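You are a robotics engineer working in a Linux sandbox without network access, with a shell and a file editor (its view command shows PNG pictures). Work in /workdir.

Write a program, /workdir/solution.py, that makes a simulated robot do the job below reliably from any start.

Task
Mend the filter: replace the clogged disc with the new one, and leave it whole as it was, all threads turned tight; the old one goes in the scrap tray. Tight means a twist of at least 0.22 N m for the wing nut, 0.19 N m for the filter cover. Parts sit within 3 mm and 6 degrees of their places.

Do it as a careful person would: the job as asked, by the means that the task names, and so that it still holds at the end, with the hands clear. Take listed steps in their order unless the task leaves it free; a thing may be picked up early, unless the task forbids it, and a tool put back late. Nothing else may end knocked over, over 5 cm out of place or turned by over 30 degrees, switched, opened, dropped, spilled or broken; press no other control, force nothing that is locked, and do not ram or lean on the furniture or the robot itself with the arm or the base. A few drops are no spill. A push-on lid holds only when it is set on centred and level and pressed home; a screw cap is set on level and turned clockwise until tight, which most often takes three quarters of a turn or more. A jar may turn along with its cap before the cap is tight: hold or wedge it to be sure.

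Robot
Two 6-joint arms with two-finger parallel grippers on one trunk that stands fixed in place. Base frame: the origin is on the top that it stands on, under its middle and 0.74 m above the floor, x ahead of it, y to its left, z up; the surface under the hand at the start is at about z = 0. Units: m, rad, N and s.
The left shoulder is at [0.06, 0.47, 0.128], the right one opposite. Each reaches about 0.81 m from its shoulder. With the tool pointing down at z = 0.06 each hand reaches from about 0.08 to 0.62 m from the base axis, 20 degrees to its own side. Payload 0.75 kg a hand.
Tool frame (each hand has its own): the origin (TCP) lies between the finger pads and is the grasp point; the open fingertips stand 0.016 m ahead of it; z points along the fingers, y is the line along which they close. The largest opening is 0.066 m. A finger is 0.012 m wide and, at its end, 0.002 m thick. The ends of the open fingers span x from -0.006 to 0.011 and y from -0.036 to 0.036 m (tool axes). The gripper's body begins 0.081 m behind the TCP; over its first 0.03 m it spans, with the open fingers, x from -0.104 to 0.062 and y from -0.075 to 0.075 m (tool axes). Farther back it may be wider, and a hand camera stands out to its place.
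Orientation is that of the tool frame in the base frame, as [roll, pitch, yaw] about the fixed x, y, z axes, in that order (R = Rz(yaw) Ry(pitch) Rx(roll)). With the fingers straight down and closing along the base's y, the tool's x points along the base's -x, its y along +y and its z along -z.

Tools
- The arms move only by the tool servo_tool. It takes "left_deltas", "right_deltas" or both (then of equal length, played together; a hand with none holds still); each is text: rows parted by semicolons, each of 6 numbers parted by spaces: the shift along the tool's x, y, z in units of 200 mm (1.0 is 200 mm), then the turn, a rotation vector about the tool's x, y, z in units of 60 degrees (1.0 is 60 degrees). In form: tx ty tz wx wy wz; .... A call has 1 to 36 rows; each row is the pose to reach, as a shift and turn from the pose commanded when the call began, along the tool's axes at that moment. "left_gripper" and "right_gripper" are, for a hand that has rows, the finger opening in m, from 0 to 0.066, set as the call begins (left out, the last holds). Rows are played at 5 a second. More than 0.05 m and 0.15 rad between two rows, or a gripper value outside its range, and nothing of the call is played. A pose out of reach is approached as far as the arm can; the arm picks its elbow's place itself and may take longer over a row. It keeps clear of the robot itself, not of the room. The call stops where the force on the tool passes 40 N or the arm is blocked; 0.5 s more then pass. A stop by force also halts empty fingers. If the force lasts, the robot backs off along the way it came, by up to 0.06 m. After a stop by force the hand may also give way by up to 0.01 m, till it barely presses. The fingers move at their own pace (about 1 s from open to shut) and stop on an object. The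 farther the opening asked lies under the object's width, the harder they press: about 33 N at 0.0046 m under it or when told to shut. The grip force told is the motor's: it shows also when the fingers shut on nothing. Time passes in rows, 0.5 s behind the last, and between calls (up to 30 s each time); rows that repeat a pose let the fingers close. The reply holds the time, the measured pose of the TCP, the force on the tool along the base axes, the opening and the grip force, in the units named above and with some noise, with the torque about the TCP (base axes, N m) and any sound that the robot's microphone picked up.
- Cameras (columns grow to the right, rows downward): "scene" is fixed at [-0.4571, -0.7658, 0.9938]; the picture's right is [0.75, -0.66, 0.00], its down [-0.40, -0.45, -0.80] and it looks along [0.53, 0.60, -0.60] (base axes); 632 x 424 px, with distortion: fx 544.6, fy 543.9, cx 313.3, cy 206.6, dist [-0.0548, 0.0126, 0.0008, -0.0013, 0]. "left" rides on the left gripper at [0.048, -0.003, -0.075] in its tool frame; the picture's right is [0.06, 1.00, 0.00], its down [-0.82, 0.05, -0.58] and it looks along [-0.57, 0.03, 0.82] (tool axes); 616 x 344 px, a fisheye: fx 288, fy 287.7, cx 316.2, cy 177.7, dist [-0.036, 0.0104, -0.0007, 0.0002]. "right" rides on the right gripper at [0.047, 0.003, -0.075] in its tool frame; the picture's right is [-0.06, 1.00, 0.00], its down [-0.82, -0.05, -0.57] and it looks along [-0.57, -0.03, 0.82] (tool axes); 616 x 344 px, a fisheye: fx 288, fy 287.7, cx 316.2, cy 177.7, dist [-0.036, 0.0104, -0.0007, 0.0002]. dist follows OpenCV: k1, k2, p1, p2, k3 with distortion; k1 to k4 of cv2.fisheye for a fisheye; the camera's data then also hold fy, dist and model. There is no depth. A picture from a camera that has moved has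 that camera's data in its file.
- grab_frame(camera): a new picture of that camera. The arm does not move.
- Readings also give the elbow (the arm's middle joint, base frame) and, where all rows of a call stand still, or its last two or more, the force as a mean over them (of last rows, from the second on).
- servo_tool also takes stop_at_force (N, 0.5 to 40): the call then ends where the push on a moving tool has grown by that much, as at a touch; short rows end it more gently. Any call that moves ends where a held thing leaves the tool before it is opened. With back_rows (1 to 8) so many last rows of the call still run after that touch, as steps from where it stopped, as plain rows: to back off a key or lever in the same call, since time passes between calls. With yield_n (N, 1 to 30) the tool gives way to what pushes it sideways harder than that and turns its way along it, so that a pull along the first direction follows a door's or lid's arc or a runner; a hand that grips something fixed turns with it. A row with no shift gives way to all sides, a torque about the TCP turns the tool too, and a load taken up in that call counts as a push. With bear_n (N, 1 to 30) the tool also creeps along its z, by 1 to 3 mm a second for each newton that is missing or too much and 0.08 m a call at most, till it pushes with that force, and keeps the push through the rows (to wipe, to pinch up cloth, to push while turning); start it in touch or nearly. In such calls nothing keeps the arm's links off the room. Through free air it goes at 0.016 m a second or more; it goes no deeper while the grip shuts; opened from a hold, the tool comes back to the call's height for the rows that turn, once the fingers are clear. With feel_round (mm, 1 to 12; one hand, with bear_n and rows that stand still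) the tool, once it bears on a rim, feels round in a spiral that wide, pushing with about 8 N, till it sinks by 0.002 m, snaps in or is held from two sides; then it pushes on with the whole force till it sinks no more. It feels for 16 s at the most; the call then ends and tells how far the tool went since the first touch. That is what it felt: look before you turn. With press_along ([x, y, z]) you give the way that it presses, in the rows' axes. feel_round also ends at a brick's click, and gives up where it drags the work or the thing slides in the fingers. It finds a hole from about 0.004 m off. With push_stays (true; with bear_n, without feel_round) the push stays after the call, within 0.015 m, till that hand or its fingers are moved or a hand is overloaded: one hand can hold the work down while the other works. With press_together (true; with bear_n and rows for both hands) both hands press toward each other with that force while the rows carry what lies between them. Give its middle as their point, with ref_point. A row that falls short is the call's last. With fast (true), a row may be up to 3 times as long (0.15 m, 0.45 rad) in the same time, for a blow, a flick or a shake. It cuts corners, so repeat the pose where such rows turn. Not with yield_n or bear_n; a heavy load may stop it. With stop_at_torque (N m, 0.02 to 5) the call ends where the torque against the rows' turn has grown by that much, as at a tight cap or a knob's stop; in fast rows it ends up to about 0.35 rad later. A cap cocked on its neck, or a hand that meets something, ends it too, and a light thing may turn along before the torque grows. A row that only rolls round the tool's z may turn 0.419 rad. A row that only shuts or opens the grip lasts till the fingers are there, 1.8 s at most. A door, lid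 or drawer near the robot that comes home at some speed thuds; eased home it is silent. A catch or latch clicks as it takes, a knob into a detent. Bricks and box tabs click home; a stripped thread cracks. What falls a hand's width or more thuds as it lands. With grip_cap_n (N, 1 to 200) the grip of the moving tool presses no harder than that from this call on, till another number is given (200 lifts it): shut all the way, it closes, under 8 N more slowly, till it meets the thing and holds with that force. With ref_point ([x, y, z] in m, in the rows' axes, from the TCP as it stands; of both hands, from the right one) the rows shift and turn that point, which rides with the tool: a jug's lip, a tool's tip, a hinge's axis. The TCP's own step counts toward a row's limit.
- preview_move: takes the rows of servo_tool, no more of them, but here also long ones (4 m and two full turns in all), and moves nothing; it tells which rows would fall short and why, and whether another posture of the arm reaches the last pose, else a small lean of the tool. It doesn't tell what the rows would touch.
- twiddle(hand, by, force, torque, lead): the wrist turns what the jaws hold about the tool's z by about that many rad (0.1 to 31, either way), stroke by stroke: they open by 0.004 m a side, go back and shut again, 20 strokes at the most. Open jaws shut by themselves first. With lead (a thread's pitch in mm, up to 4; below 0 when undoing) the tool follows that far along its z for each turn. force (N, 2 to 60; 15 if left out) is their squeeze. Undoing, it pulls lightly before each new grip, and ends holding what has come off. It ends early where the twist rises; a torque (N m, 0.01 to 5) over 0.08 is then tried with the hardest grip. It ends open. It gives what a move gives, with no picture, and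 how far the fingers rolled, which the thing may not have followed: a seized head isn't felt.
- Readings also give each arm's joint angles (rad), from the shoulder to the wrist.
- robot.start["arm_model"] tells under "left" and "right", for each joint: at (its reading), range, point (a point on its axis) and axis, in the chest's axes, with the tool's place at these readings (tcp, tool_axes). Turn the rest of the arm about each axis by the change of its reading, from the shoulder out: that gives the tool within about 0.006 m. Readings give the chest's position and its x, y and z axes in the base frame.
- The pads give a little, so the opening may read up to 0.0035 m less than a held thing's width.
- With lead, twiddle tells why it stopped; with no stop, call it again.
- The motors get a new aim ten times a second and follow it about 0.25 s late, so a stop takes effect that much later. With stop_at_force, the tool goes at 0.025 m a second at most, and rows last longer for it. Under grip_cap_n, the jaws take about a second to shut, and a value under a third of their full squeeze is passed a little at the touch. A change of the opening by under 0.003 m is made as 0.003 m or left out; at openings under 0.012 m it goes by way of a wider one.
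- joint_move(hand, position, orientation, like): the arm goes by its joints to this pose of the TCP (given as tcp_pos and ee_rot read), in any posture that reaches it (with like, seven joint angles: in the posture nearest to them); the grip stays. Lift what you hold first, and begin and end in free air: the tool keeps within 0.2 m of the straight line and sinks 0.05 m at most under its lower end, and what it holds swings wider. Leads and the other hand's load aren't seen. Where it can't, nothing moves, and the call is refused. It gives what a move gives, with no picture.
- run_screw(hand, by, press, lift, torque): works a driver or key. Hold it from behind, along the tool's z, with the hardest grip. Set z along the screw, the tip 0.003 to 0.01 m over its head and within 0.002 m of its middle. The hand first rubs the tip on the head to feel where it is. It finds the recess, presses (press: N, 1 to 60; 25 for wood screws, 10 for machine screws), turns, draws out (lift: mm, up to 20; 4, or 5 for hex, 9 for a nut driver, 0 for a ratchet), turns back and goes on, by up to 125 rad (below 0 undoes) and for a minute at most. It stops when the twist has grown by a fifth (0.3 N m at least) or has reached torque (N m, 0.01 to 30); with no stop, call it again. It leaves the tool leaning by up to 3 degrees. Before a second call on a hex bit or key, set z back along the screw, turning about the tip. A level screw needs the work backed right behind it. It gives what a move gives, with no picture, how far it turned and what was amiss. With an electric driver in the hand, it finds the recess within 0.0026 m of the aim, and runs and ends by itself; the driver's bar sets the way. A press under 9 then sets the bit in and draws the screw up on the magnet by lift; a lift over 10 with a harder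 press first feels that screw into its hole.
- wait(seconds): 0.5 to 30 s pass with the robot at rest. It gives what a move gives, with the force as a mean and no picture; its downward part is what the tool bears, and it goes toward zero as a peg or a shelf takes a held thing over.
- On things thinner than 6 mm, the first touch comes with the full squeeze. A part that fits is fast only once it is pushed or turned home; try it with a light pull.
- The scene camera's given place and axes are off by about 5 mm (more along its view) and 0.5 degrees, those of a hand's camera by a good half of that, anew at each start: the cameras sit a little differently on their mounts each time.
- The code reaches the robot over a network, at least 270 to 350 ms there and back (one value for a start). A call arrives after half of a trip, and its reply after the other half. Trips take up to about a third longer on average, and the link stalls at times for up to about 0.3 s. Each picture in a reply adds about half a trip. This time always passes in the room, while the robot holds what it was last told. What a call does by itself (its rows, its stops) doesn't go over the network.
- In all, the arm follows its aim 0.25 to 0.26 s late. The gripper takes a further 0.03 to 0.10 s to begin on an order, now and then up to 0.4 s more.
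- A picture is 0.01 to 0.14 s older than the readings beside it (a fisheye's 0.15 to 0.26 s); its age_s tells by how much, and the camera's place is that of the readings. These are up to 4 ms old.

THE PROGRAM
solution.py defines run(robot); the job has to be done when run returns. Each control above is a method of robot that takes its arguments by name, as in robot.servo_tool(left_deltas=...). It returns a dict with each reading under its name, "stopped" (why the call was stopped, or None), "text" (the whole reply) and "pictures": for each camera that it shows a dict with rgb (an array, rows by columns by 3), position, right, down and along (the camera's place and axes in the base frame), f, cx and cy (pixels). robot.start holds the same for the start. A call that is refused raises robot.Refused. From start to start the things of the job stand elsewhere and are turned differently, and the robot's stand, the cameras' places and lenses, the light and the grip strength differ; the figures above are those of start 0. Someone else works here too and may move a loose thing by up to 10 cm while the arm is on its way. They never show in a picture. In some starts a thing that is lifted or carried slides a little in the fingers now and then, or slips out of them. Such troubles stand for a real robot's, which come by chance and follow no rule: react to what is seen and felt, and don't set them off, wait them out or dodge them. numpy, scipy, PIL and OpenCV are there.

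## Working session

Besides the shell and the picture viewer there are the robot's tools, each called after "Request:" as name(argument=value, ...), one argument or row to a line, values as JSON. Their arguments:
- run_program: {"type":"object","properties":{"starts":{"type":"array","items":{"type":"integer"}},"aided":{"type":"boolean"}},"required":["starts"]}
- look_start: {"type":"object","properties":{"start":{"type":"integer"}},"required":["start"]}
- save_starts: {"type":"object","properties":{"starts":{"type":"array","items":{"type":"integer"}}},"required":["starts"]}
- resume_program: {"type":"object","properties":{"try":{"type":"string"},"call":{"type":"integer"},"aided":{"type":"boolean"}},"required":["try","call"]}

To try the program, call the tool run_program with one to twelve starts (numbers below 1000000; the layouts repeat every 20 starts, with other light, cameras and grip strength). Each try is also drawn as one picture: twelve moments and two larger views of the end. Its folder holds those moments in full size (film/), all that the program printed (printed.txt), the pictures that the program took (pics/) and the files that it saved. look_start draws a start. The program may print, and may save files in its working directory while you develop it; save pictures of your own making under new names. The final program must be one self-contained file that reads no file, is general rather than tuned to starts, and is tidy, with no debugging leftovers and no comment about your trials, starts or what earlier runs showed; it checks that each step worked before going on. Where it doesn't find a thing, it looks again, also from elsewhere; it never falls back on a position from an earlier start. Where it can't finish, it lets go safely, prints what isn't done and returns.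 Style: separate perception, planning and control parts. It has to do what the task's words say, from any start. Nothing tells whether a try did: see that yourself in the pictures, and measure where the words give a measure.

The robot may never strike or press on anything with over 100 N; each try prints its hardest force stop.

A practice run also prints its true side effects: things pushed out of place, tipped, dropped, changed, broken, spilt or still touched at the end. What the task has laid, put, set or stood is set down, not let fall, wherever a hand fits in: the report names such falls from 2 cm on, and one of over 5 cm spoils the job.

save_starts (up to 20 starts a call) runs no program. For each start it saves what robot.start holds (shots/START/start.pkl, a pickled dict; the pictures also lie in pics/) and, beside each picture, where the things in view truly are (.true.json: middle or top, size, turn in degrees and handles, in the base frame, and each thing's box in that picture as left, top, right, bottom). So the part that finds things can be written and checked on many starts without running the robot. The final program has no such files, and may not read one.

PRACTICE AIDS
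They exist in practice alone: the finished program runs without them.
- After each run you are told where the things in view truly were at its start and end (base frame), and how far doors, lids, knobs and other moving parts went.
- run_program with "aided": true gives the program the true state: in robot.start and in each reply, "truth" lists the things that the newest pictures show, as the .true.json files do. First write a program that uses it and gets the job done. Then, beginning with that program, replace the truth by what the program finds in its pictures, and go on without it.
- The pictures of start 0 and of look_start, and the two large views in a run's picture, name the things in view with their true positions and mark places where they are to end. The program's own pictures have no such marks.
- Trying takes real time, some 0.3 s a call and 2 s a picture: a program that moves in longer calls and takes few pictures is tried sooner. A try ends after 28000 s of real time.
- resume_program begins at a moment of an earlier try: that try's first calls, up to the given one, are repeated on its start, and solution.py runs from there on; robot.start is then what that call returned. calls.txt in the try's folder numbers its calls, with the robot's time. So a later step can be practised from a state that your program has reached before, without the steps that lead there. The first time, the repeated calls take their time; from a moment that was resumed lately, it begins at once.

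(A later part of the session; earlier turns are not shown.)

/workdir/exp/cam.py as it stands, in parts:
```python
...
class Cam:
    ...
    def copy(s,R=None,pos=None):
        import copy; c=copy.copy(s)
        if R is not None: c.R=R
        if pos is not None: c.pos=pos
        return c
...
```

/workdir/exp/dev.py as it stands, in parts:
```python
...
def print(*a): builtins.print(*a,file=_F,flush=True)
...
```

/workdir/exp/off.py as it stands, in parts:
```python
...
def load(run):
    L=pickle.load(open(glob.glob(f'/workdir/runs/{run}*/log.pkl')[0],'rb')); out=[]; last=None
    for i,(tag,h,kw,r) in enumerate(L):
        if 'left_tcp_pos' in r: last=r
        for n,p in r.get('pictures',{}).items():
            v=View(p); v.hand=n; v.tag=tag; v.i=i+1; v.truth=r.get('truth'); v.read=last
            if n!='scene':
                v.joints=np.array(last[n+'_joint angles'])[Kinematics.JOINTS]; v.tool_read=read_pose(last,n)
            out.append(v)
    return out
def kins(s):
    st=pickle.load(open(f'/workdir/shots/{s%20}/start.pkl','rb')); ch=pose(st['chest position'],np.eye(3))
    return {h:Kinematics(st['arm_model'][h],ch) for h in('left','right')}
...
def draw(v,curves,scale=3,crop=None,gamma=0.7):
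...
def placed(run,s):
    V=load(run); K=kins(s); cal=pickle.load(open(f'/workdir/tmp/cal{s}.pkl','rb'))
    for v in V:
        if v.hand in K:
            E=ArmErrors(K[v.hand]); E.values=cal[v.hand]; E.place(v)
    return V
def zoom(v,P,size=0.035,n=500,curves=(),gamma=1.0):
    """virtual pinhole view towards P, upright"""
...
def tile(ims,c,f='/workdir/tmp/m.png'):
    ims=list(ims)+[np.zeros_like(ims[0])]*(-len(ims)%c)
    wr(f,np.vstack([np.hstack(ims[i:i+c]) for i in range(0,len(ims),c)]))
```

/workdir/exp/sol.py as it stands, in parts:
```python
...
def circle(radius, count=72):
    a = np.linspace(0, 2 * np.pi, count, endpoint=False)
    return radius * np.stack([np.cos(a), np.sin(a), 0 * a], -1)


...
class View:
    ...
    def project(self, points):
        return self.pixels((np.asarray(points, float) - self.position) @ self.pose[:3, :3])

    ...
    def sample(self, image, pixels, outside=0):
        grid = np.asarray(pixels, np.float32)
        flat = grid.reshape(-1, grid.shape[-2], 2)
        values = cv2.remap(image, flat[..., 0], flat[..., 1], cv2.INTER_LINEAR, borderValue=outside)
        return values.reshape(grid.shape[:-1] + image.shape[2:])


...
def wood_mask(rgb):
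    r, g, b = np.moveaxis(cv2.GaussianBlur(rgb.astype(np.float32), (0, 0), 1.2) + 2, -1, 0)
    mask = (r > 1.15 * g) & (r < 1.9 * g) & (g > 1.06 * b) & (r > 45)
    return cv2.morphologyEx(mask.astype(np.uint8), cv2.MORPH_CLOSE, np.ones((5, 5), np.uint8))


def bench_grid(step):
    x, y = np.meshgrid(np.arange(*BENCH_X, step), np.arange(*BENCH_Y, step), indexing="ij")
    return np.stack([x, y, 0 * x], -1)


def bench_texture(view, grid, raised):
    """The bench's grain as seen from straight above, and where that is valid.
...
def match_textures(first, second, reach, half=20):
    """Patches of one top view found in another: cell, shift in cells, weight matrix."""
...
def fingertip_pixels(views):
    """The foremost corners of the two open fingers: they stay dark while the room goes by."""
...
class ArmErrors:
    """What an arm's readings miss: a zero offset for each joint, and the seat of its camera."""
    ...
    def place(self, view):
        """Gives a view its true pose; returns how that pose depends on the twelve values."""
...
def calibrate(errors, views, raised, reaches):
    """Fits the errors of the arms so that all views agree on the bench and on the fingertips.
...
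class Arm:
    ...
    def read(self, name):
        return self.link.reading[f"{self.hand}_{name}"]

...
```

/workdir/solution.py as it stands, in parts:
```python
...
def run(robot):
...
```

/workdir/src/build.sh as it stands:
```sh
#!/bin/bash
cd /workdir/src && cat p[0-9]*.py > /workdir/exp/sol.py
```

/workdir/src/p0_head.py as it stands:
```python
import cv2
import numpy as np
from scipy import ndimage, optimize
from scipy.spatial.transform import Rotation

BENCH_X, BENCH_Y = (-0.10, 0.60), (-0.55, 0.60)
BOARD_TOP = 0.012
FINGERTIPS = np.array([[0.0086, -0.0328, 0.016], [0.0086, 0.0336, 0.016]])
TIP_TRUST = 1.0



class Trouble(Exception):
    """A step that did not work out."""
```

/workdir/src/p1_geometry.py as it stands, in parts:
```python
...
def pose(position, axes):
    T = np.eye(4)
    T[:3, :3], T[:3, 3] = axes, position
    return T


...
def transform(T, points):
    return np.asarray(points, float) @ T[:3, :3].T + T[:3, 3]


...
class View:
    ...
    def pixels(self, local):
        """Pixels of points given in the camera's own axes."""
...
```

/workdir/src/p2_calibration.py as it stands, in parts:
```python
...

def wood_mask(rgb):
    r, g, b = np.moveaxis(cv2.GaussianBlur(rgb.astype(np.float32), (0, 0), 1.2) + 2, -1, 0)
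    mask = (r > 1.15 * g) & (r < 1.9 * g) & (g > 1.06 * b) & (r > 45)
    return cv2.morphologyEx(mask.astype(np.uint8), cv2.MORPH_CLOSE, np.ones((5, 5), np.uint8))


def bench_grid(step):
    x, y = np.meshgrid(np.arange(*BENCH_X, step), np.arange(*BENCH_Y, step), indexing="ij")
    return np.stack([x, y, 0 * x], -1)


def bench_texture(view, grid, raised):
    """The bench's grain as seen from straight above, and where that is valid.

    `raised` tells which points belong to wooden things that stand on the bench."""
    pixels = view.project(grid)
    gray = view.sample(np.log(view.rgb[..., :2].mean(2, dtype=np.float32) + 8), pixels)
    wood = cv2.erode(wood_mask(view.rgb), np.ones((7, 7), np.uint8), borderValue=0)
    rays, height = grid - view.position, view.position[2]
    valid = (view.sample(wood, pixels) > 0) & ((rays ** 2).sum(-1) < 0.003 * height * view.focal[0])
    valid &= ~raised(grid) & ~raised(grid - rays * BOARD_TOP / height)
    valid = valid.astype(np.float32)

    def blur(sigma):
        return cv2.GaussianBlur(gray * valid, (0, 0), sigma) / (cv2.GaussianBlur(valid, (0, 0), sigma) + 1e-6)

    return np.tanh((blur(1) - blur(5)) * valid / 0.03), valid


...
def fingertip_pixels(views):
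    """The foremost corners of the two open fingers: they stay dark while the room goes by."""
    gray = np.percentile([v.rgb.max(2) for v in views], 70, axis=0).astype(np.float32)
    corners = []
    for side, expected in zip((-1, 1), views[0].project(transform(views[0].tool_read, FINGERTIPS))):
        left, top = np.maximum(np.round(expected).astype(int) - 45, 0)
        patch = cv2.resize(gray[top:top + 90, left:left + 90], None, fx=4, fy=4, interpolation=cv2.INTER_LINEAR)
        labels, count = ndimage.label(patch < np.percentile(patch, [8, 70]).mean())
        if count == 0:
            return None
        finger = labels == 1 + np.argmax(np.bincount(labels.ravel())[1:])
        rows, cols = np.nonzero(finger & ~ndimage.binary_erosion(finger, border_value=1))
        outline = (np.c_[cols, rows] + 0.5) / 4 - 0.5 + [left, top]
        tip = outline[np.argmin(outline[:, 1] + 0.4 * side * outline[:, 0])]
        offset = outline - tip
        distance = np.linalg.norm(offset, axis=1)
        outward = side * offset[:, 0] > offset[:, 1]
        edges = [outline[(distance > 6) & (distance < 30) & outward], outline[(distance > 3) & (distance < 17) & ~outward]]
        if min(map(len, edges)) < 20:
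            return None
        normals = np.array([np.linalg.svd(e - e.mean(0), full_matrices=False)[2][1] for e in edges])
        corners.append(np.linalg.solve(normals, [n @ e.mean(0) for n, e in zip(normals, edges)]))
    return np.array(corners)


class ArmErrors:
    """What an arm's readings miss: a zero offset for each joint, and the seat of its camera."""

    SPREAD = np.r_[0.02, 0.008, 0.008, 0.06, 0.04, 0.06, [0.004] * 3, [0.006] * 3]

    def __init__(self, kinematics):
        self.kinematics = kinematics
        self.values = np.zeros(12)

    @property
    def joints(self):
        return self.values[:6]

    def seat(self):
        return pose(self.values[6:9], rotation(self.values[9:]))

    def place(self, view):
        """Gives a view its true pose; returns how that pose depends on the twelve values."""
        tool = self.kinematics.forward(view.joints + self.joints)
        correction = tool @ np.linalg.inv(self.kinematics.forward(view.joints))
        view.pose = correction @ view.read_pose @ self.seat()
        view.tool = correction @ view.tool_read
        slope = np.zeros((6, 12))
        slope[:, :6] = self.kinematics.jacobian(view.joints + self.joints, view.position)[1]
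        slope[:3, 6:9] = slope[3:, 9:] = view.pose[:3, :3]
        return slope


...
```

View /workdir/tmp/m.png

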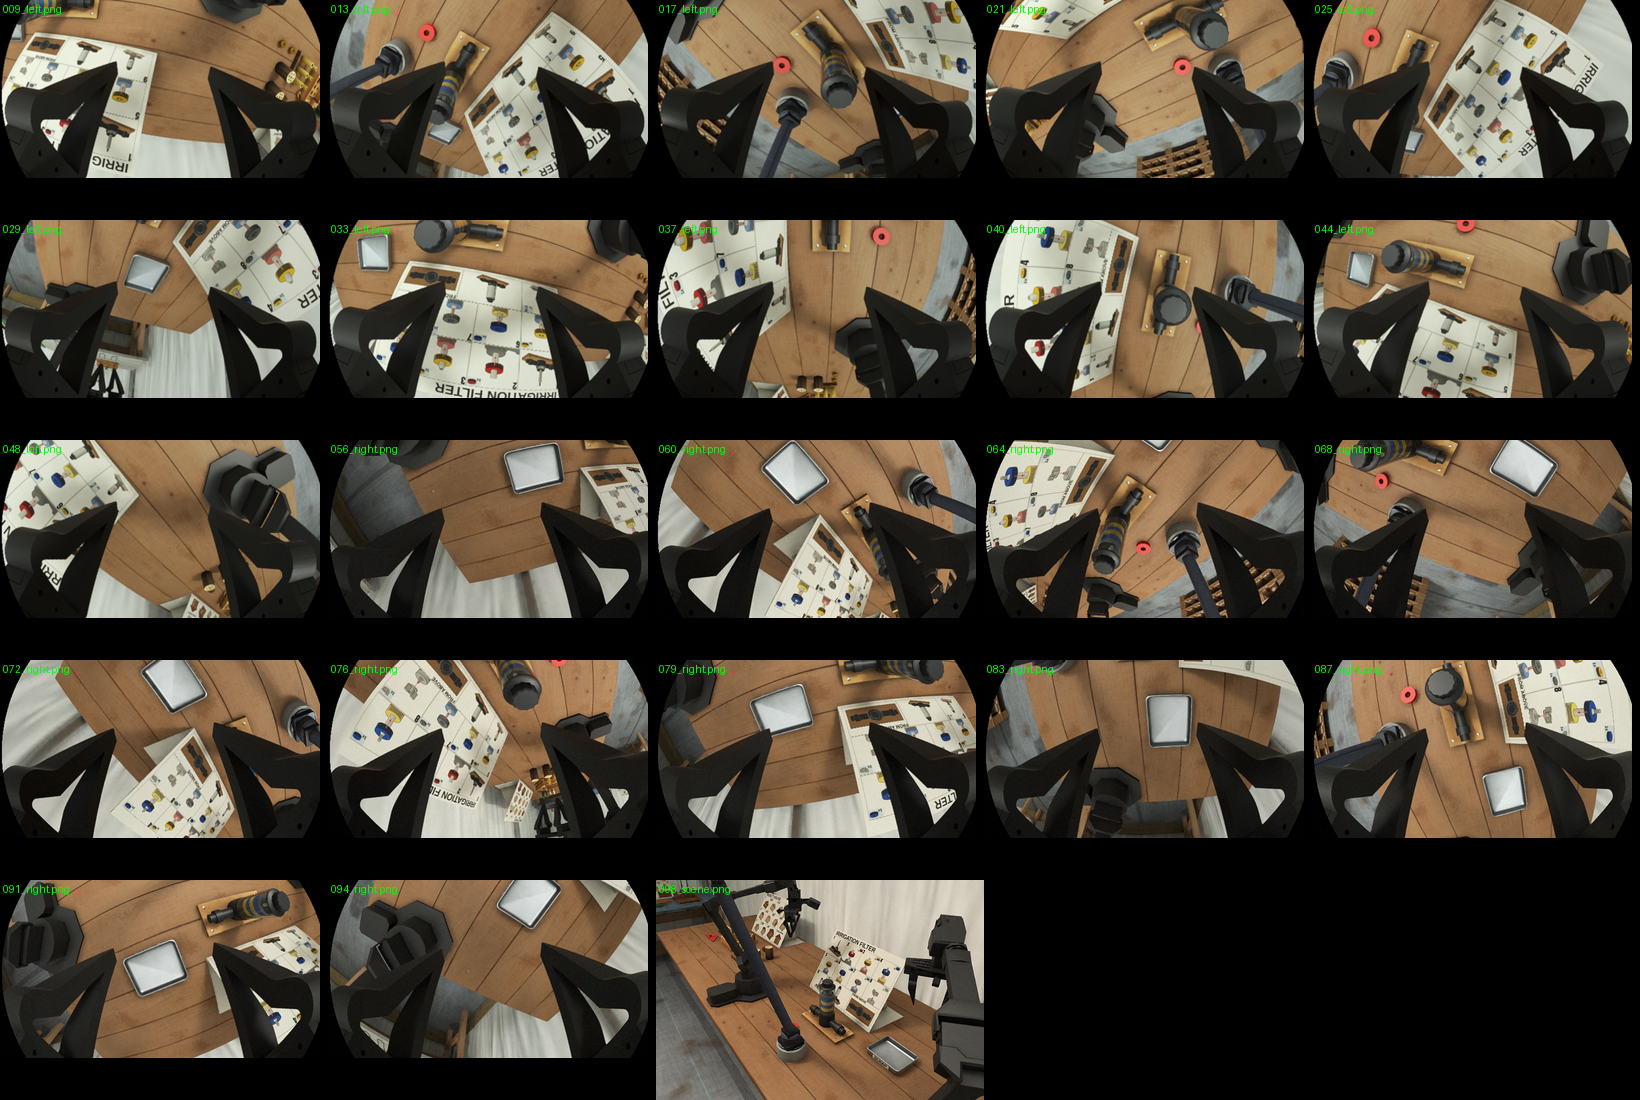

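```bash
cd /workdir/exp; cat >> off.py <<'E'
def survey_views(run):
    s=int(run.split('start')[1]); V=[v for v in load(run) if v.hand!='scene'][:22]; K=kins(s); E={h:ArmErrors(K[h]) for h in K}
    class A(Arm):
        def __init__(a,v,h): a.kinematics=K[h]; a.hand=h; a.link=type('L',(),{'reading':v.read})
    for v in V: v.joints=A(v,v.hand).joints; v.width=v.read[v.hand+'_grip_width']
    T={}
    for v in V:
        for t in v.truth or []:
            if 'centre' in t: T[t['name']]=t
    return V,E,T
E
cat > t_cal.py <<'E'
from off import *
import sys
cv2.setNumThreads(1)
for s in map(int,sys.argv[1:]):
    V,E,T=survey_views(f'013_start{s}'); f=T['filter cover']['centre']
    t=time.time(); r0=calibrate(E,V,lambda P:np.zeros(P.shape[:-1],bool),(25,)); t1=time.time()-t
    v0={h:E[h].values.copy() for h in E}
    raised=lambda P:(np.abs(P[...,0]-f[0])<0.055)&(np.abs(P[...,1]-f[1])<0.13)
    r=calibrate(E,V,raised,(8,3)); print(s,r0,r,t1,time.time()-t,*[np.degrees(E[h].values[:6]) for h in E])
    pickle.dump({h:E[h].values for h in E},open(f'../tmp/cal{s}.pkl','wb')); pickle.dump(v0,open(f'../tmp/cal{s}_0.pkl','wb'))
E
export OMP_NUM_THREADS=1; python3 t_cal.py 0 1 3 4 5 7 & python3 t_cal.py 8 9 10 11 12 13; wait
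```

```text
8 0.0006824357021624126 0.0006009634849069873 5.2233405113220215 21.154235363006592 [ 1.69 -0.03  0.06 -3.58 -1.94 -4.28] [ 3.19  1.17  0.82 -1.61  0.68 -2.73]
9 0.0005903858795172239 0.0005368678675522238 6.1412882804870605 21.9003267288208 [ 1.09 -0.03 -0.18 -4.7   0.41  2.59] [ 0.41 -0.28 -0.09  0.04 -1.7   0.38]
10 0.0006011324786679129 0.0005378358399879844 4.33172082901001 36.352285623550415 [-1.55 -0.12 -0.07  3.56  1.83 -1.3 ] [ 1.22 -0.01  0.2  -1.77 -0.89 -1.09]
11 0.0007048090802589412 0.00035531324796635655 8.44771933555603 33.485464096069336 [-0.3   0.11 -0.3   1.09 -1.53  2.01] [0. 0. 0. 0. 0. 0.]
12 0.0006453471423927487 0.000654769398854746 9.91692066192627 36.83100891113281 [-0.1  -0.01 -0.38 -0.75  2.18 -3.13] [ 1.17  0.91 -0.6  -2.6   0.23 -0.9 ]
13 0.000577463771918233 0.0004300536803296404 8.001036167144775 33.89894509315491 [-0.01 -0.22  0.2   2.05 -1.27 -5.31] [-0.78 -0.11  0.18  0.62  1.77  0.55]
0 0.0006983205306767362 0.0006343453948320103 5.619361877441406 23.119850158691406 [ 0.81 -0.21 -0.22 -1.36  1.33 -5.43] [ 0.06  0.13 -0.29 -1.88  3.19  0.09]
1 0.0006460374920918497 0.0006546369235987101 6.476703643798828 24.248221158981323 [-0.1  -0.01 -0.38 -0.75  2.18 -3.13] [ 1.17  0.91 -0.6  -2.6   0.23 -0.9 ]
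3 0.0005561693787159566 0.0004572006139396061 7.855949878692627 36.017117977142334 [ 0.7   0.14 -0.18 -1.46 -0.01 -1.95] [-0.26  0.05 -0.09 -0.16  1.2   2.75]
4 0.0007332750651967041 0.0004953303478315059 10.713491439819336 40.19359302520752 [-0.07  0.47 -0.5  -1.41  2.38 -2.29] [-0.03  0.03 -0.12  1.52 -0.62 -4.18]
5 0.0007219956802076117 0.0005699420703499099 12.20721173286438 44.752357482910156 [ 1.03  0.39 -0.84 -1.69 -1.24 -3.02] [ 0.38  0.43 -0.52 -3.32  1.19  3.13]
7 0.0006189699693016452 0.0005033982247121271 7.904096603393555 30.21135139465332 [-0.52 -0.23  0.37  0.53  0.17  1.28] [ 0.08 -0.63  0.52  1.33 -1.74  4.88]
```

```bash
cd /workdir/exp; python3 - <<'E'
s=open('off.py').read()
s=s.replace("glob.glob(f'/workdir/runs/{run}*/log.pkl')[0]","sorted(glob.glob(f'/workdir/runs/{run}*/log.pkl'),key=len)[0]")
open('off.py','w').write(s)
E
cat > t.py <<'E'
from off import *
ims=[]
for s in [0,1,3,4,5,7,8,9,10,11,12,13]:
    V,E,T=survey_views(f'013_start{s}')
    for v in (V[1],V[12]):
        ims.append(cv2.resize(v.rgb[:200,100:520],None,fx=0.62,fy=0.62,interpolation=cv2.INTER_AREA))
    out=[]
    for h in('left','right'):
        cols=[]
        for v in V:
            if v.hand==h:
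                x,y=np.meshgrid(np.arange(0.05,0.3,0.01),np.arange(-0.35,0.35,0.01)); G=np.stack([x,y,0*x],-1)
                c=v.sample(v.rgb,v.project(G)).reshape(-1,3); c=c[c[:,0]>60]; cols.append(np.median(c,0))
        cols=np.array(cols); m=np.median(cols,0); out+=[m,m[0]/m[1],m[1]/m[2],cols[:,0].min(),cols[:,0].max()]
    print(s,*[np.round(o,2) for o in out])
tile(ims,6)
E
python3 t.py
```

```text
0 [206. 162. 109.] 1.27 1.49 181.0 228.0 [173. 128.  84.] 1.35 1.52 159.0 183.0
1 [176.  135.  101.5] 1.3 1.33 151.0 184.0 [172.5 132.   99. ] 1.31 1.33 160.0 189.0
3 [213. 164. 126.] 1.3 1.3 197.0 248.0 [193.  153.5 120. ] 1.26 1.28 185.0 212.0
4 [222.  166.5 110. ] 1.33 1.51 208.0 251.0 [174.  133.5  87. ] 1.3 1.53 163.0 195.0
5 [185. 139.  95.] 1.33 1.46 177.0 204.0 [172. 128.  85.] 1.34 1.51 150.0 180.0
7 [158. 123.  84.] 1.28 1.46 144.0 167.0 [152. 112.  79.] 1.36 1.42 131.0 155.0
8 [181. 134.  98.] 1.35 1.37 176.0 196.0 [173. 126.  89.] 1.37 1.42 156.0 195.0
9 [183. 144. 110.] 1.27 1.31 164.0 206.0 [166. 131. 102.] 1.27 1.28 158.0 179.0
10 [187. 152. 120.] 1.23 1.27 176.0 218.0 [208. 165. 129.] 1.26 1.28 168.0 220.0
11 [190. 149. 108.] 1.28 1.38 174.0 207.0 [205. 171. 132.] 1.2 1.3 186.0 232.0
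12 [197. 155. 107.] 1.27 1.45 172.0 216.0 [212. 166. 115.] 1.28 1.44 172.0 231.0
13 [187. 131.  87.] 1.43 1.51 176.0 205.0 [177. 126.  85.] 1.4 1.48 165.0 186.0
```

View /workdir/tmp/m.png

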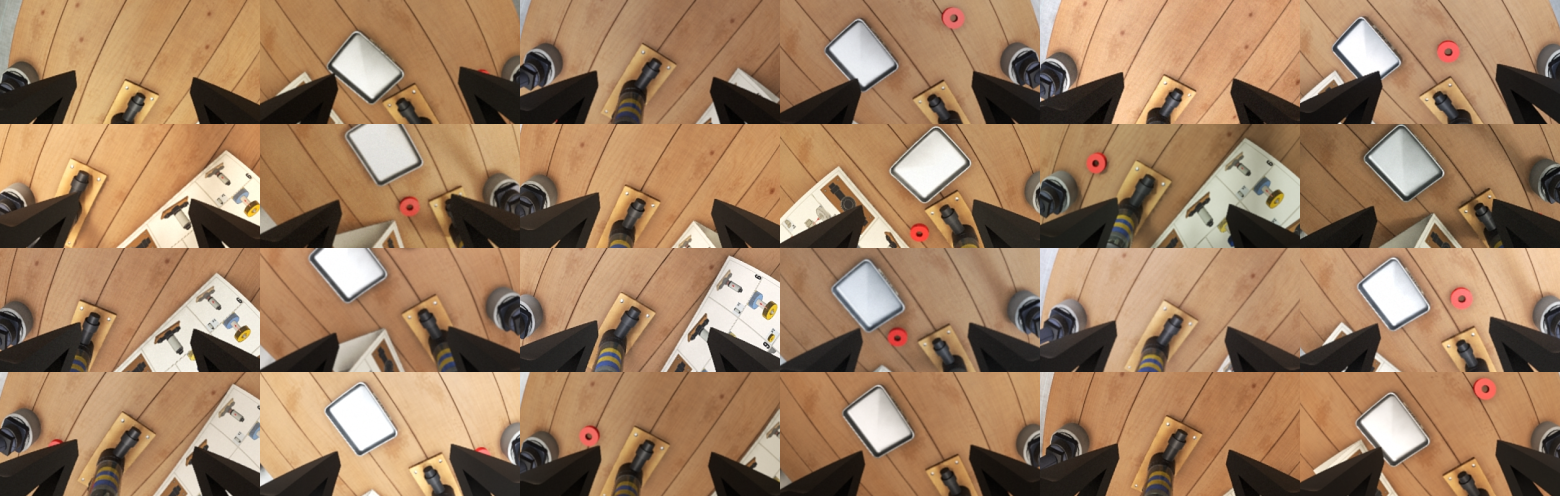

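```bash
cd /workdir/exp; cat > t.py <<'E'
from off import *
V,E,T=survey_views(f'013_start11')
ims=[]
for v in V[11:17]:
    m=wood_mask(v.rgb); ims+=[v.rgb,np.dstack([m*255]*3)]
tile([cv2.resize(i,None,fx=0.6,fy=0.6,interpolation=cv2.INTER_AREA) for i in ims],4)
print(fingertip_pixels(V[11:]))
E
python3 t.py
```

```text
[[224.34 126.38]
 [407.83 114.81]]
```

View /workdir/tmp/m.png

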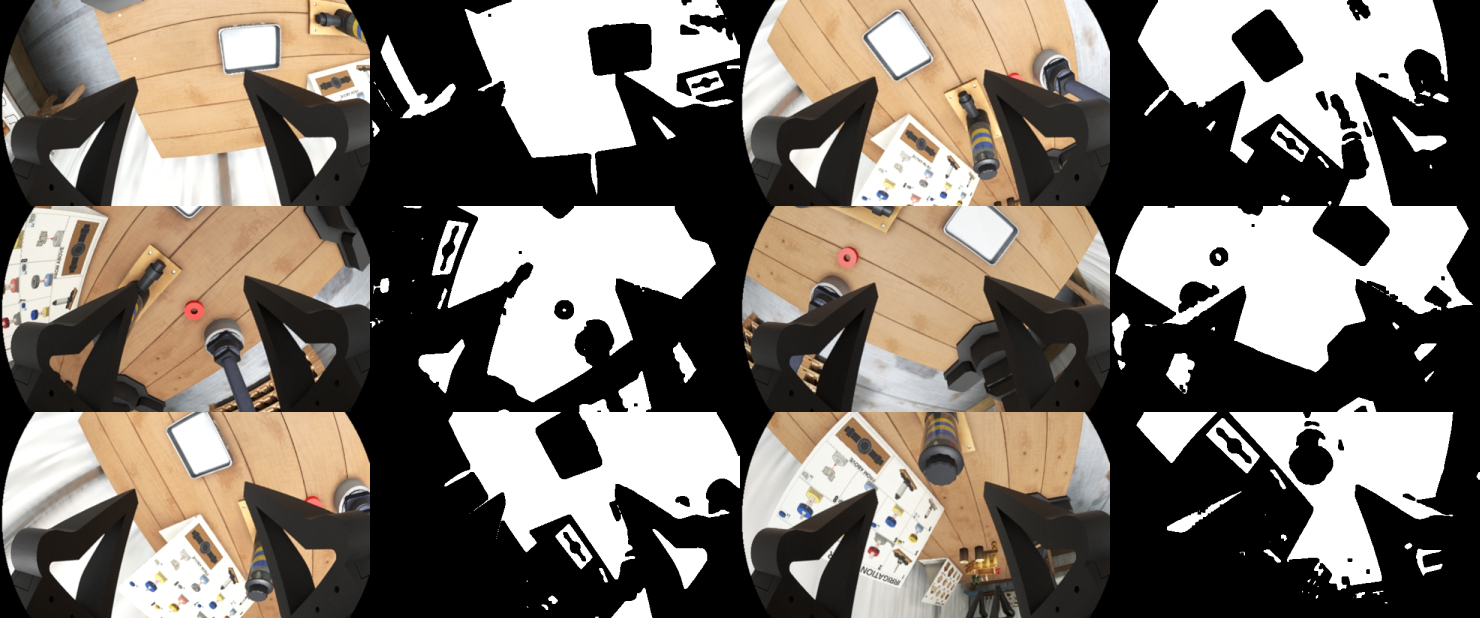

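```bash
cd /workdir/exp; cat > t.py <<'E'
from off import *
V,E,T=survey_views(f'013_start11')
print([v.hand[0] for v in V])
g=bench_grid(0.001); X=[]
for v in V: E[v.hand].place(v); X.append(bench_texture(v,g,lambda P:np.zeros(P.shape[:-1],bool)))
print([int(x[1].sum()/1000) for x in X])
for i in range(11,22): print(i,[len(list(match_textures(X[i],X[j],25))) for j in range(i)])
print(calibrate(E,V,lambda P:np.zeros(P.shape[:-1],bool),(25,)),E['right'].values)
E
python3 t.py
```

```text
['l', 'l', 'l', 'l', 'l', 'l', 'l', 'l', 'l', 'l', 'l', 'r', 'r', 'r', 'r', 'r', 'r', 'r', 'r', 'r', 'r', 'r']
[147, 143, 189, 201, 104, 124, 142, 153, 229, 171, 129, 167, 187, 167, 215, 169, 103, 189, 198, 200, 224, 141]
11 [4, 4, 7, 0, 2, 5, 3, 0, 6, 0, 0]
12 [6, 7, 2, 1, 3, 1, 9, 1, 3, 14, 0, 40]
13 [5, 11, 7, 3, 4, 0, 8, 1, 1, 26, 0, 11, 34]
14 [0, 4, 0, 0, 0, 2, 4, 0, 0, 22, 0, 25, 36, 60]
15 [2, 1, 2, 1, 2, 4, 4, 0, 2, 12, 0, 22, 55, 28, 24]
16 [5, 7, 2, 3, 0, 0, 2, 2, 1, 14, 4, 2, 5, 15, 16, 5]
17 [6, 6, 1, 0, 3, 5, 12, 1, 1, 7, 1, 44, 36, 17, 15, 40, 11]
18 [0, 0, 5, 1, 0, 4, 6, 0, 1, 9, 0, 28, 34, 27, 46, 42, 5, 53]
19 [6, 9, 0, 0, 3, 1, 7, 0, 2, 22, 0, 24, 34, 60, 62, 26, 14, 31, 38]
20 [1, 10, 9, 2, 1, 1, 9, 2, 3, 23, 0, 34, 55, 37, 48, 52, 13, 48, 46, 48]
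21 [0, 0, 4, 0, 0, 3, 1, 0, 1, 0, 0, 36, 22, 0, 22, 17, 5, 45, 50, 20, 37]
0.0007048090802589412 [ 0.01  0.01 -0.   -0.07 -0.01 -0.01 -0.    0.   -0.   -0.   -0.    0.  ]
```

```bash
cd /workdir/exp; export OMP_NUM_THREADS=1; python3 t_cal.py 11 & python3 t_cal.py 1; wait; python3 -c "
import pickle,numpy as np
for f in ('11','11_0'): print(pickle.load(open(f'../tmp/cal{f}.pkl','rb')))"
```

```text
1 0.0007140659983782483 0.0007429469370755025 7.684614658355713 31.020352602005005 [-0.35  0.02 -0.1   1.57 -0.49  0.13] [-1.14 -0.56  0.02  3.68 -0.07  0.78]
11 0.0007048090802589412 0.00035531324796635655 12.432433128356934 36.69209027290344 [-0.3   0.11 -0.3   1.09 -1.53  2.01] [0. 0. 0. 0. 0. 0.]
{'left': array([-0.00516722,  0.00191833, -0.00529734,  0.01901082, -0.02665129,
        0.03508573, -0.00094938,  0.00382052,  0.00152352, -0.00163539,
       -0.00144472, -0.0013588 ]), 'right': array([ 0.        ,  0.        ,  0.        ,  0.        ,  0.        ,
        0.        , -0.4150173 ,  0.04551937,  0.11441798,  0.42618545,
        0.80846447,  0.23569833])}
{'left': array([ 0.00151687,  0.0004594 , -0.00473135,  0.01787349, -0.02767413,
        0.0347676 , -0.00100654,  0.0036311 ,  0.00144786, -0.00202779,
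       -0.00146761, -0.0012356 ]), 'right': array([ 0.01300374,  0.00749149, -0.00219306, -0.0657955 , -0.00873514,
       -0.01167462, -0.00046195,  0.0016835 , -0.00081437, -0.00064138,
       -0.00096984,  0.00305418])}
```

```bash
cd /workdir; python3 - <<'E'
s=open('src/p2_calibration.py').read()
a=s.index('def wood_mask'); b=s.index('def bench_grid')
s=s[:a]+s[b:]
s=s.replace("wood = cv2.erode(wood_mask(view.rgb), np.ones((7, 7), np.uint8), borderValue=0)","wood = cv2.erode(view.colours.bench, np.ones((7, 7), np.uint8), borderValue=0)")
s=s.replace("""    for side, expected in zip((-1, 1), views[0].project(transform(views[0].tool_read, FINGERTIPS))):
""","""    nominal = transform(np.linalg.inv(views[0].read_pose) @ views[0].tool_read, FINGERTIPS)
    for side, expected in zip((-1, 1), views[0].pixels(nominal)):
""")
s=s.replace("""for n, e in zip(normals, edges)]))
""","""for n, e in zip(normals, edges)]))
        if np.linalg.norm(corners[-1] - tip) > 6:
            return None
""")
open('src/p2_calibration.py','w').write(s)
s=open('src/p1_geometry.py').read()
s=s.replace("""    @property
    def position(self):
        return self.pose[:3, 3]
""","""    @property
    def position(self):
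        return self.pose[:3, 3]

    @cached_property
    def colours(self):
        return Colours(self.rgb)
""")
open('src/p1_geometry.py','w').write(s)
s=open('src/p0_head.py').read()
s=s.replace("import cv2\n","from functools import cached_property\n\nimport cv2\n")
open('src/p0_head.py','w').write(s)
E
cat > src/p1z_colours.py <<'E'
# ----------------------------------------------------------------------------
# Perception: colours
# ----------------------------------------------------------------------------

def ramp(value, low, high):
    return np.clip((value - low) / (high - low), 0, 1)


class Colours:
    """The colours of one picture, judged against the wood of the bench that it shows."""

    WOOD = np.log([1.31, 1.40])

    def __init__(self, rgb):
        r, g, b = np.moveaxis(np.log(cv2.GaussianBlur(rgb.astype(np.float32), (0, 0), 0.7) + 4), -1, 0)
        warm, gold = r - g, g - b
        wood = (warm > 0.13) & (warm < 0.55) & (gold > 0.12) & (gold < 0.65) & (r > np.log(70))
        light = np.log(140)
        if wood.mean() > 0.03:
            warm = warm + 0.7 * (self.WOOD[0] - np.median(warm[wood]))
            gold = gold + 0.7 * (self.WOOD[1] - np.median(gold[wood]))
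            light = np.median(g[wood])
        self.warm, self.gold, self.light = (c.astype(np.float32) for c in (warm, gold, g - light))

    @cached_property
    def wood(self):
        return ((self.warm + self.gold > 0.33) & (self.warm > 0.11) & (self.warm - self.gold < 0.3)
                & (self.gold < 0.8) & (self.light > -1.2))

    @cached_property
    def bench(self):
        """Wood, with the joints between the planks closed."""
        mask = cv2.medianBlur(self.wood.astype(np.uint8), 3)
        return cv2.morphologyEx(mask, cv2.MORPH_CLOSE, np.ones((4, 4), np.uint8))


E
src/build.sh; cd exp; cat >> off.py <<'E'
def calibrated(s,suffix=''):
    V,E,T=survey_views(f'013_start{s}'); cal=pickle.load(open(f'/workdir/tmp/cal{s}{suffix}.pkl','rb'))
    for h in E: E[h].values=cal[h]
    for v in V: E[v.hand].place(v)
    return V,E,T
ALL=[0,1,3,4,5,7,8,9,10,11,12,13]
E
export OMP_NUM_THREADS=1; python3 t_cal.py 0 1 3 4 5 7 & python3 t_cal.py 8 9 10 11 12 13; wait
cat > t.py <<'E'
from off import *
ims=[]
for s in [0,4,5,7,9,11]:
    V,E,T=calibrated(s); t=time.time()
    x,y,z=np.meshgrid(np.arange(-0.05,0.55,0.005),np.arange(-0.5,0.55,0.005),np.arange(0.005,0.28,0.01),indexing='ij'); G=np.stack([x,y,z],-1).reshape(-1,len(z[0,0]),3)
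    free=np.zeros(G.shape[:-1],int)
    for v in V:
        r=G-v.position; foot=v.position+r*(v.position[2]/np.maximum(-r[...,2:],1e-3))
        ok=(foot[...,0]>BENCH_X[0])&(foot[...,0]<BENCH_X[1])&(foot[...,1]>BENCH_Y[0])&(foot[...,1]<BENCH_Y[1])
        free+=(v.sample(v.colours.bench,v.project(G))>0)&ok
    H=((free<2)*G[...,2]).max(1).reshape(x.shape[:2]); print(time.time()-t)
    g=bench_grid(0.0025)[20:260,20:440]; C=np.array([v.sample(v.rgb,v.project(g)) for v in V]).astype(float); C[C.max(-1)<45]=np.nan
    M=np.nan_to_num(np.nanmedian(C,0)).astype(np.uint8)
    ims+=[M[::-1,::-1],cv2.applyColorMap(cv2.resize((H/0.28*255).astype(np.uint8),(420,240),interpolation=cv2.INTER_NEAREST),cv2.COLORMAP_JET)[::-1,::-1,::-1]]
tile(ims,4)
E
python3 t.py 2>&1 | grep -v -i "warn\|M=np"
```

```text
0 0.0006945252507370482 0.0006375947384945105 12.778830766677856 49.41502547264099 [ 0.8  -0.22 -0.22 -1.36  1.33 -5.43] [ 0.06  0.13 -0.29 -1.89  3.2   0.06]
1 0.0006995200038216549 0.0007355764908967237 7.144098997116089 28.610206365585327 [-0.35  0.02 -0.11  1.57 -0.49  0.13] [-1.13 -0.56  0.02  3.68 -0.07  0.78]
3 0.0005509299327064257 0.0004530489473223193 7.220367670059204 29.88410997390747 [ 0.7   0.14 -0.18 -1.46 -0.   -1.95] [-0.26  0.05 -0.09 -0.15  1.21  2.75]
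4 0.0006897579372736548 0.0004772786721482414 11.55790400505066 36.80630874633789 [-0.07  0.48 -0.51 -1.41  2.39 -2.3 ] [-0.04  0.03 -0.11  1.53 -0.63 -4.18]
5 0.0007004086802998219 0.000558306783347389 8.000226259231567 28.571133136749268 [ 1.04  0.39 -0.85 -1.69 -1.23 -3.07] [ 0.38  0.44 -0.52 -3.32  1.2   3.13]
7 0.0006343012153323905 0.0005015748491865251 6.263000965118408 23.374558925628662 [-0.52 -0.23  0.37  0.53  0.17  1.28] [ 0.08 -0.62  0.52  1.33 -1.74  4.89]
8 0.0006758866880818119 0.0005675485826958405 12.091729640960693 38.87249445915222 [ 0.92  0.35 -0.21 -3.63 -1.81 -4.26] [-0.02 -0.   -0.1   0.82 -2.78  0.69]
9 0.0005891925521518621 0.0005428742006033971 6.696431636810303 38.72260355949402 [ 1.1  -0.05 -0.15 -4.71  0.39  2.48] [ 0.41 -0.28 -0.09  0.04 -1.7   0.39]
10 0.0006075214506204647 0.0005352099241277399 15.140337228775024 36.0659236907959 [-1.55 -0.11 -0.08  3.56  1.84 -1.32] [ 1.22 -0.02  0.21 -1.77 -0.89 -1.08]
11 0.0007074010424035454 0.0006140653717506973 11.422319889068604 37.99746370315552 [-0.15  0.18 -0.39  1.08 -1.5   1.98] [ 0.85  0.91 -0.58 -3.98 -0.39 -0.77]
12 0.0006379828031629567 0.0006569060111928045 11.92657208442688 50.41813850402832 [-0.11 -0.02 -0.38 -0.74  2.18 -3.13] [ 1.18  0.92 -0.61 -2.6   0.23 -0.9 ]
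13 0.0005604845348025292 0.00042794761286814553 9.567214727401733 31.209436655044556 [-0.01 -0.22  0.2   2.05 -1.27 -5.32] [-0.78 -0.11  0.18  0.62  1.77  0.55]
5.833379030227661
5.595353841781616
5.579332590103149
5.452293157577515
5.355522632598877
5.475235462188721
```

View /workdir/tmp/m.png

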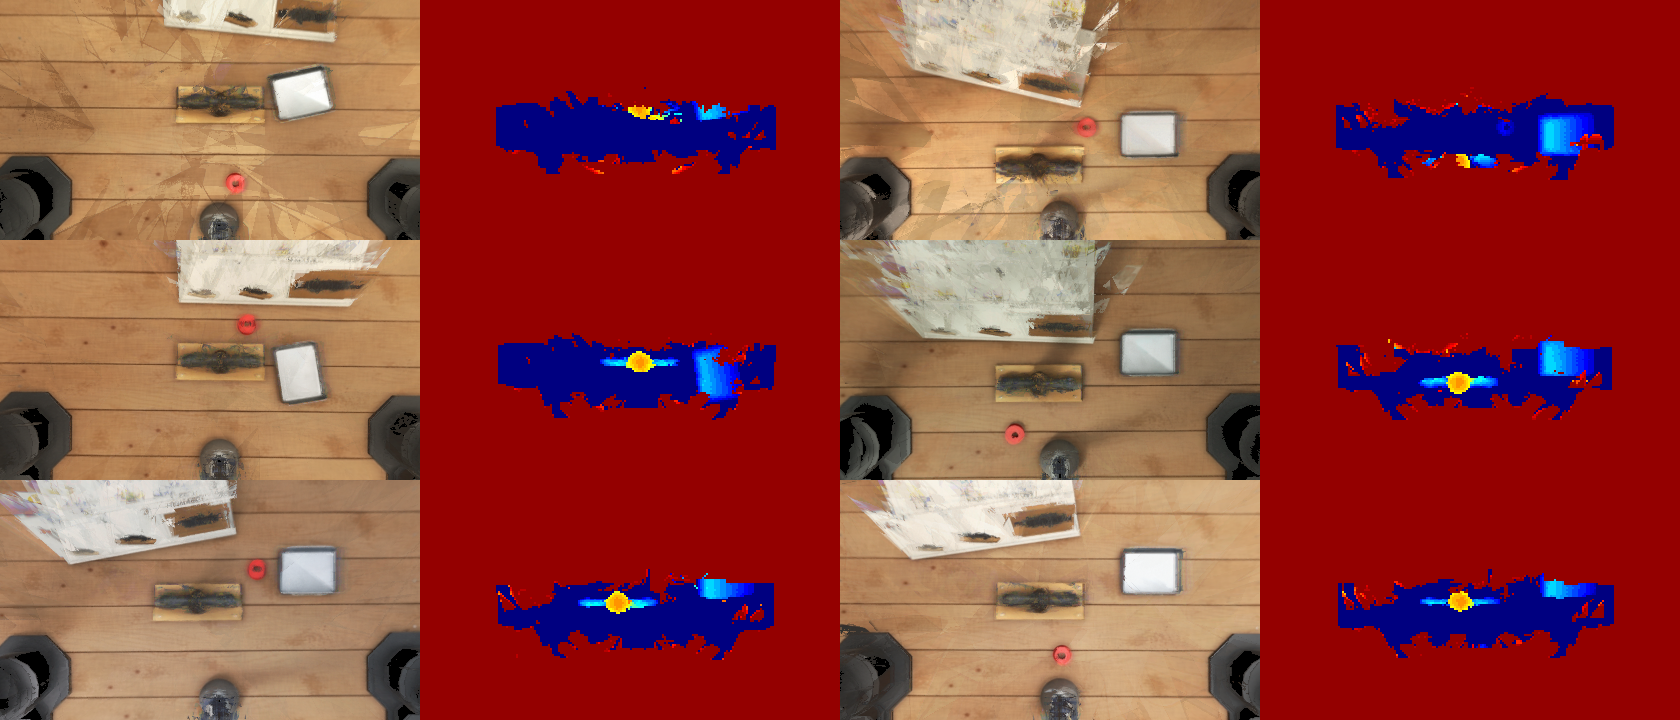

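```bash
cd /workdir/exp; cat > t.py <<'E'
from off import *
V=placed('008',15); ims=[]
FINGER=np.array([[0.0095,0,0.017],[-0.006,0,0.017],[0.0095,0.003,0.017],[0.018,0.024,-0.03],[0.02,0.03,-0.04],[0.024,0.075,-0.05],[0.0,0.09,-0.07],[-0.015,0,-0.03],[-0.025,0,-0.08]])
for v in (V[18],V[7]):
    w=v.read['left_grip_width']; im=(255*(v.rgb/255.)**0.6).astype(np.uint8).copy()
    im=cv2.resize(im,None,fx=1.3,fy=1.3)
    for side in(-1,1):
        P=(FINGER+[0,w/2,0])*[1,side,1]; uv=v.project(transform(v.tool,P))*1.3
        cv2.polylines(im,[cv2.convexHull(uv.astype(np.int32))],True,(0,255,0),1)
        for p in uv: cv2.circle(im,tuple(p.astype(int)),3,(255,0,0),-1)
    ims.append(im)
V=placed('010',15); v=V[3]; L=V[2]
im=zoom(v,transform(L.tool,[0,0,-0.03]),0.1,447,[transform(L.tool,np.vstack([(FINGER+[0,0.0205,0])*[1,s,1] for s in(-1,1)]))],0.6); ims.append(np.hstack([im,np.zeros((447,801-447,3),np.uint8)]))
W=load('013_start7')[-1]; ims.append(cv2.resize(draw(W,[np.array([[x,0,z] for z in np.arange(0,0.4,0.05) for x in(0,-0.05,-0.1,-0.15)])],2,(100,120,500,344)),(801,447)))
tile(ims,2)
E
python3 t.py
```

```text
(no output)
```

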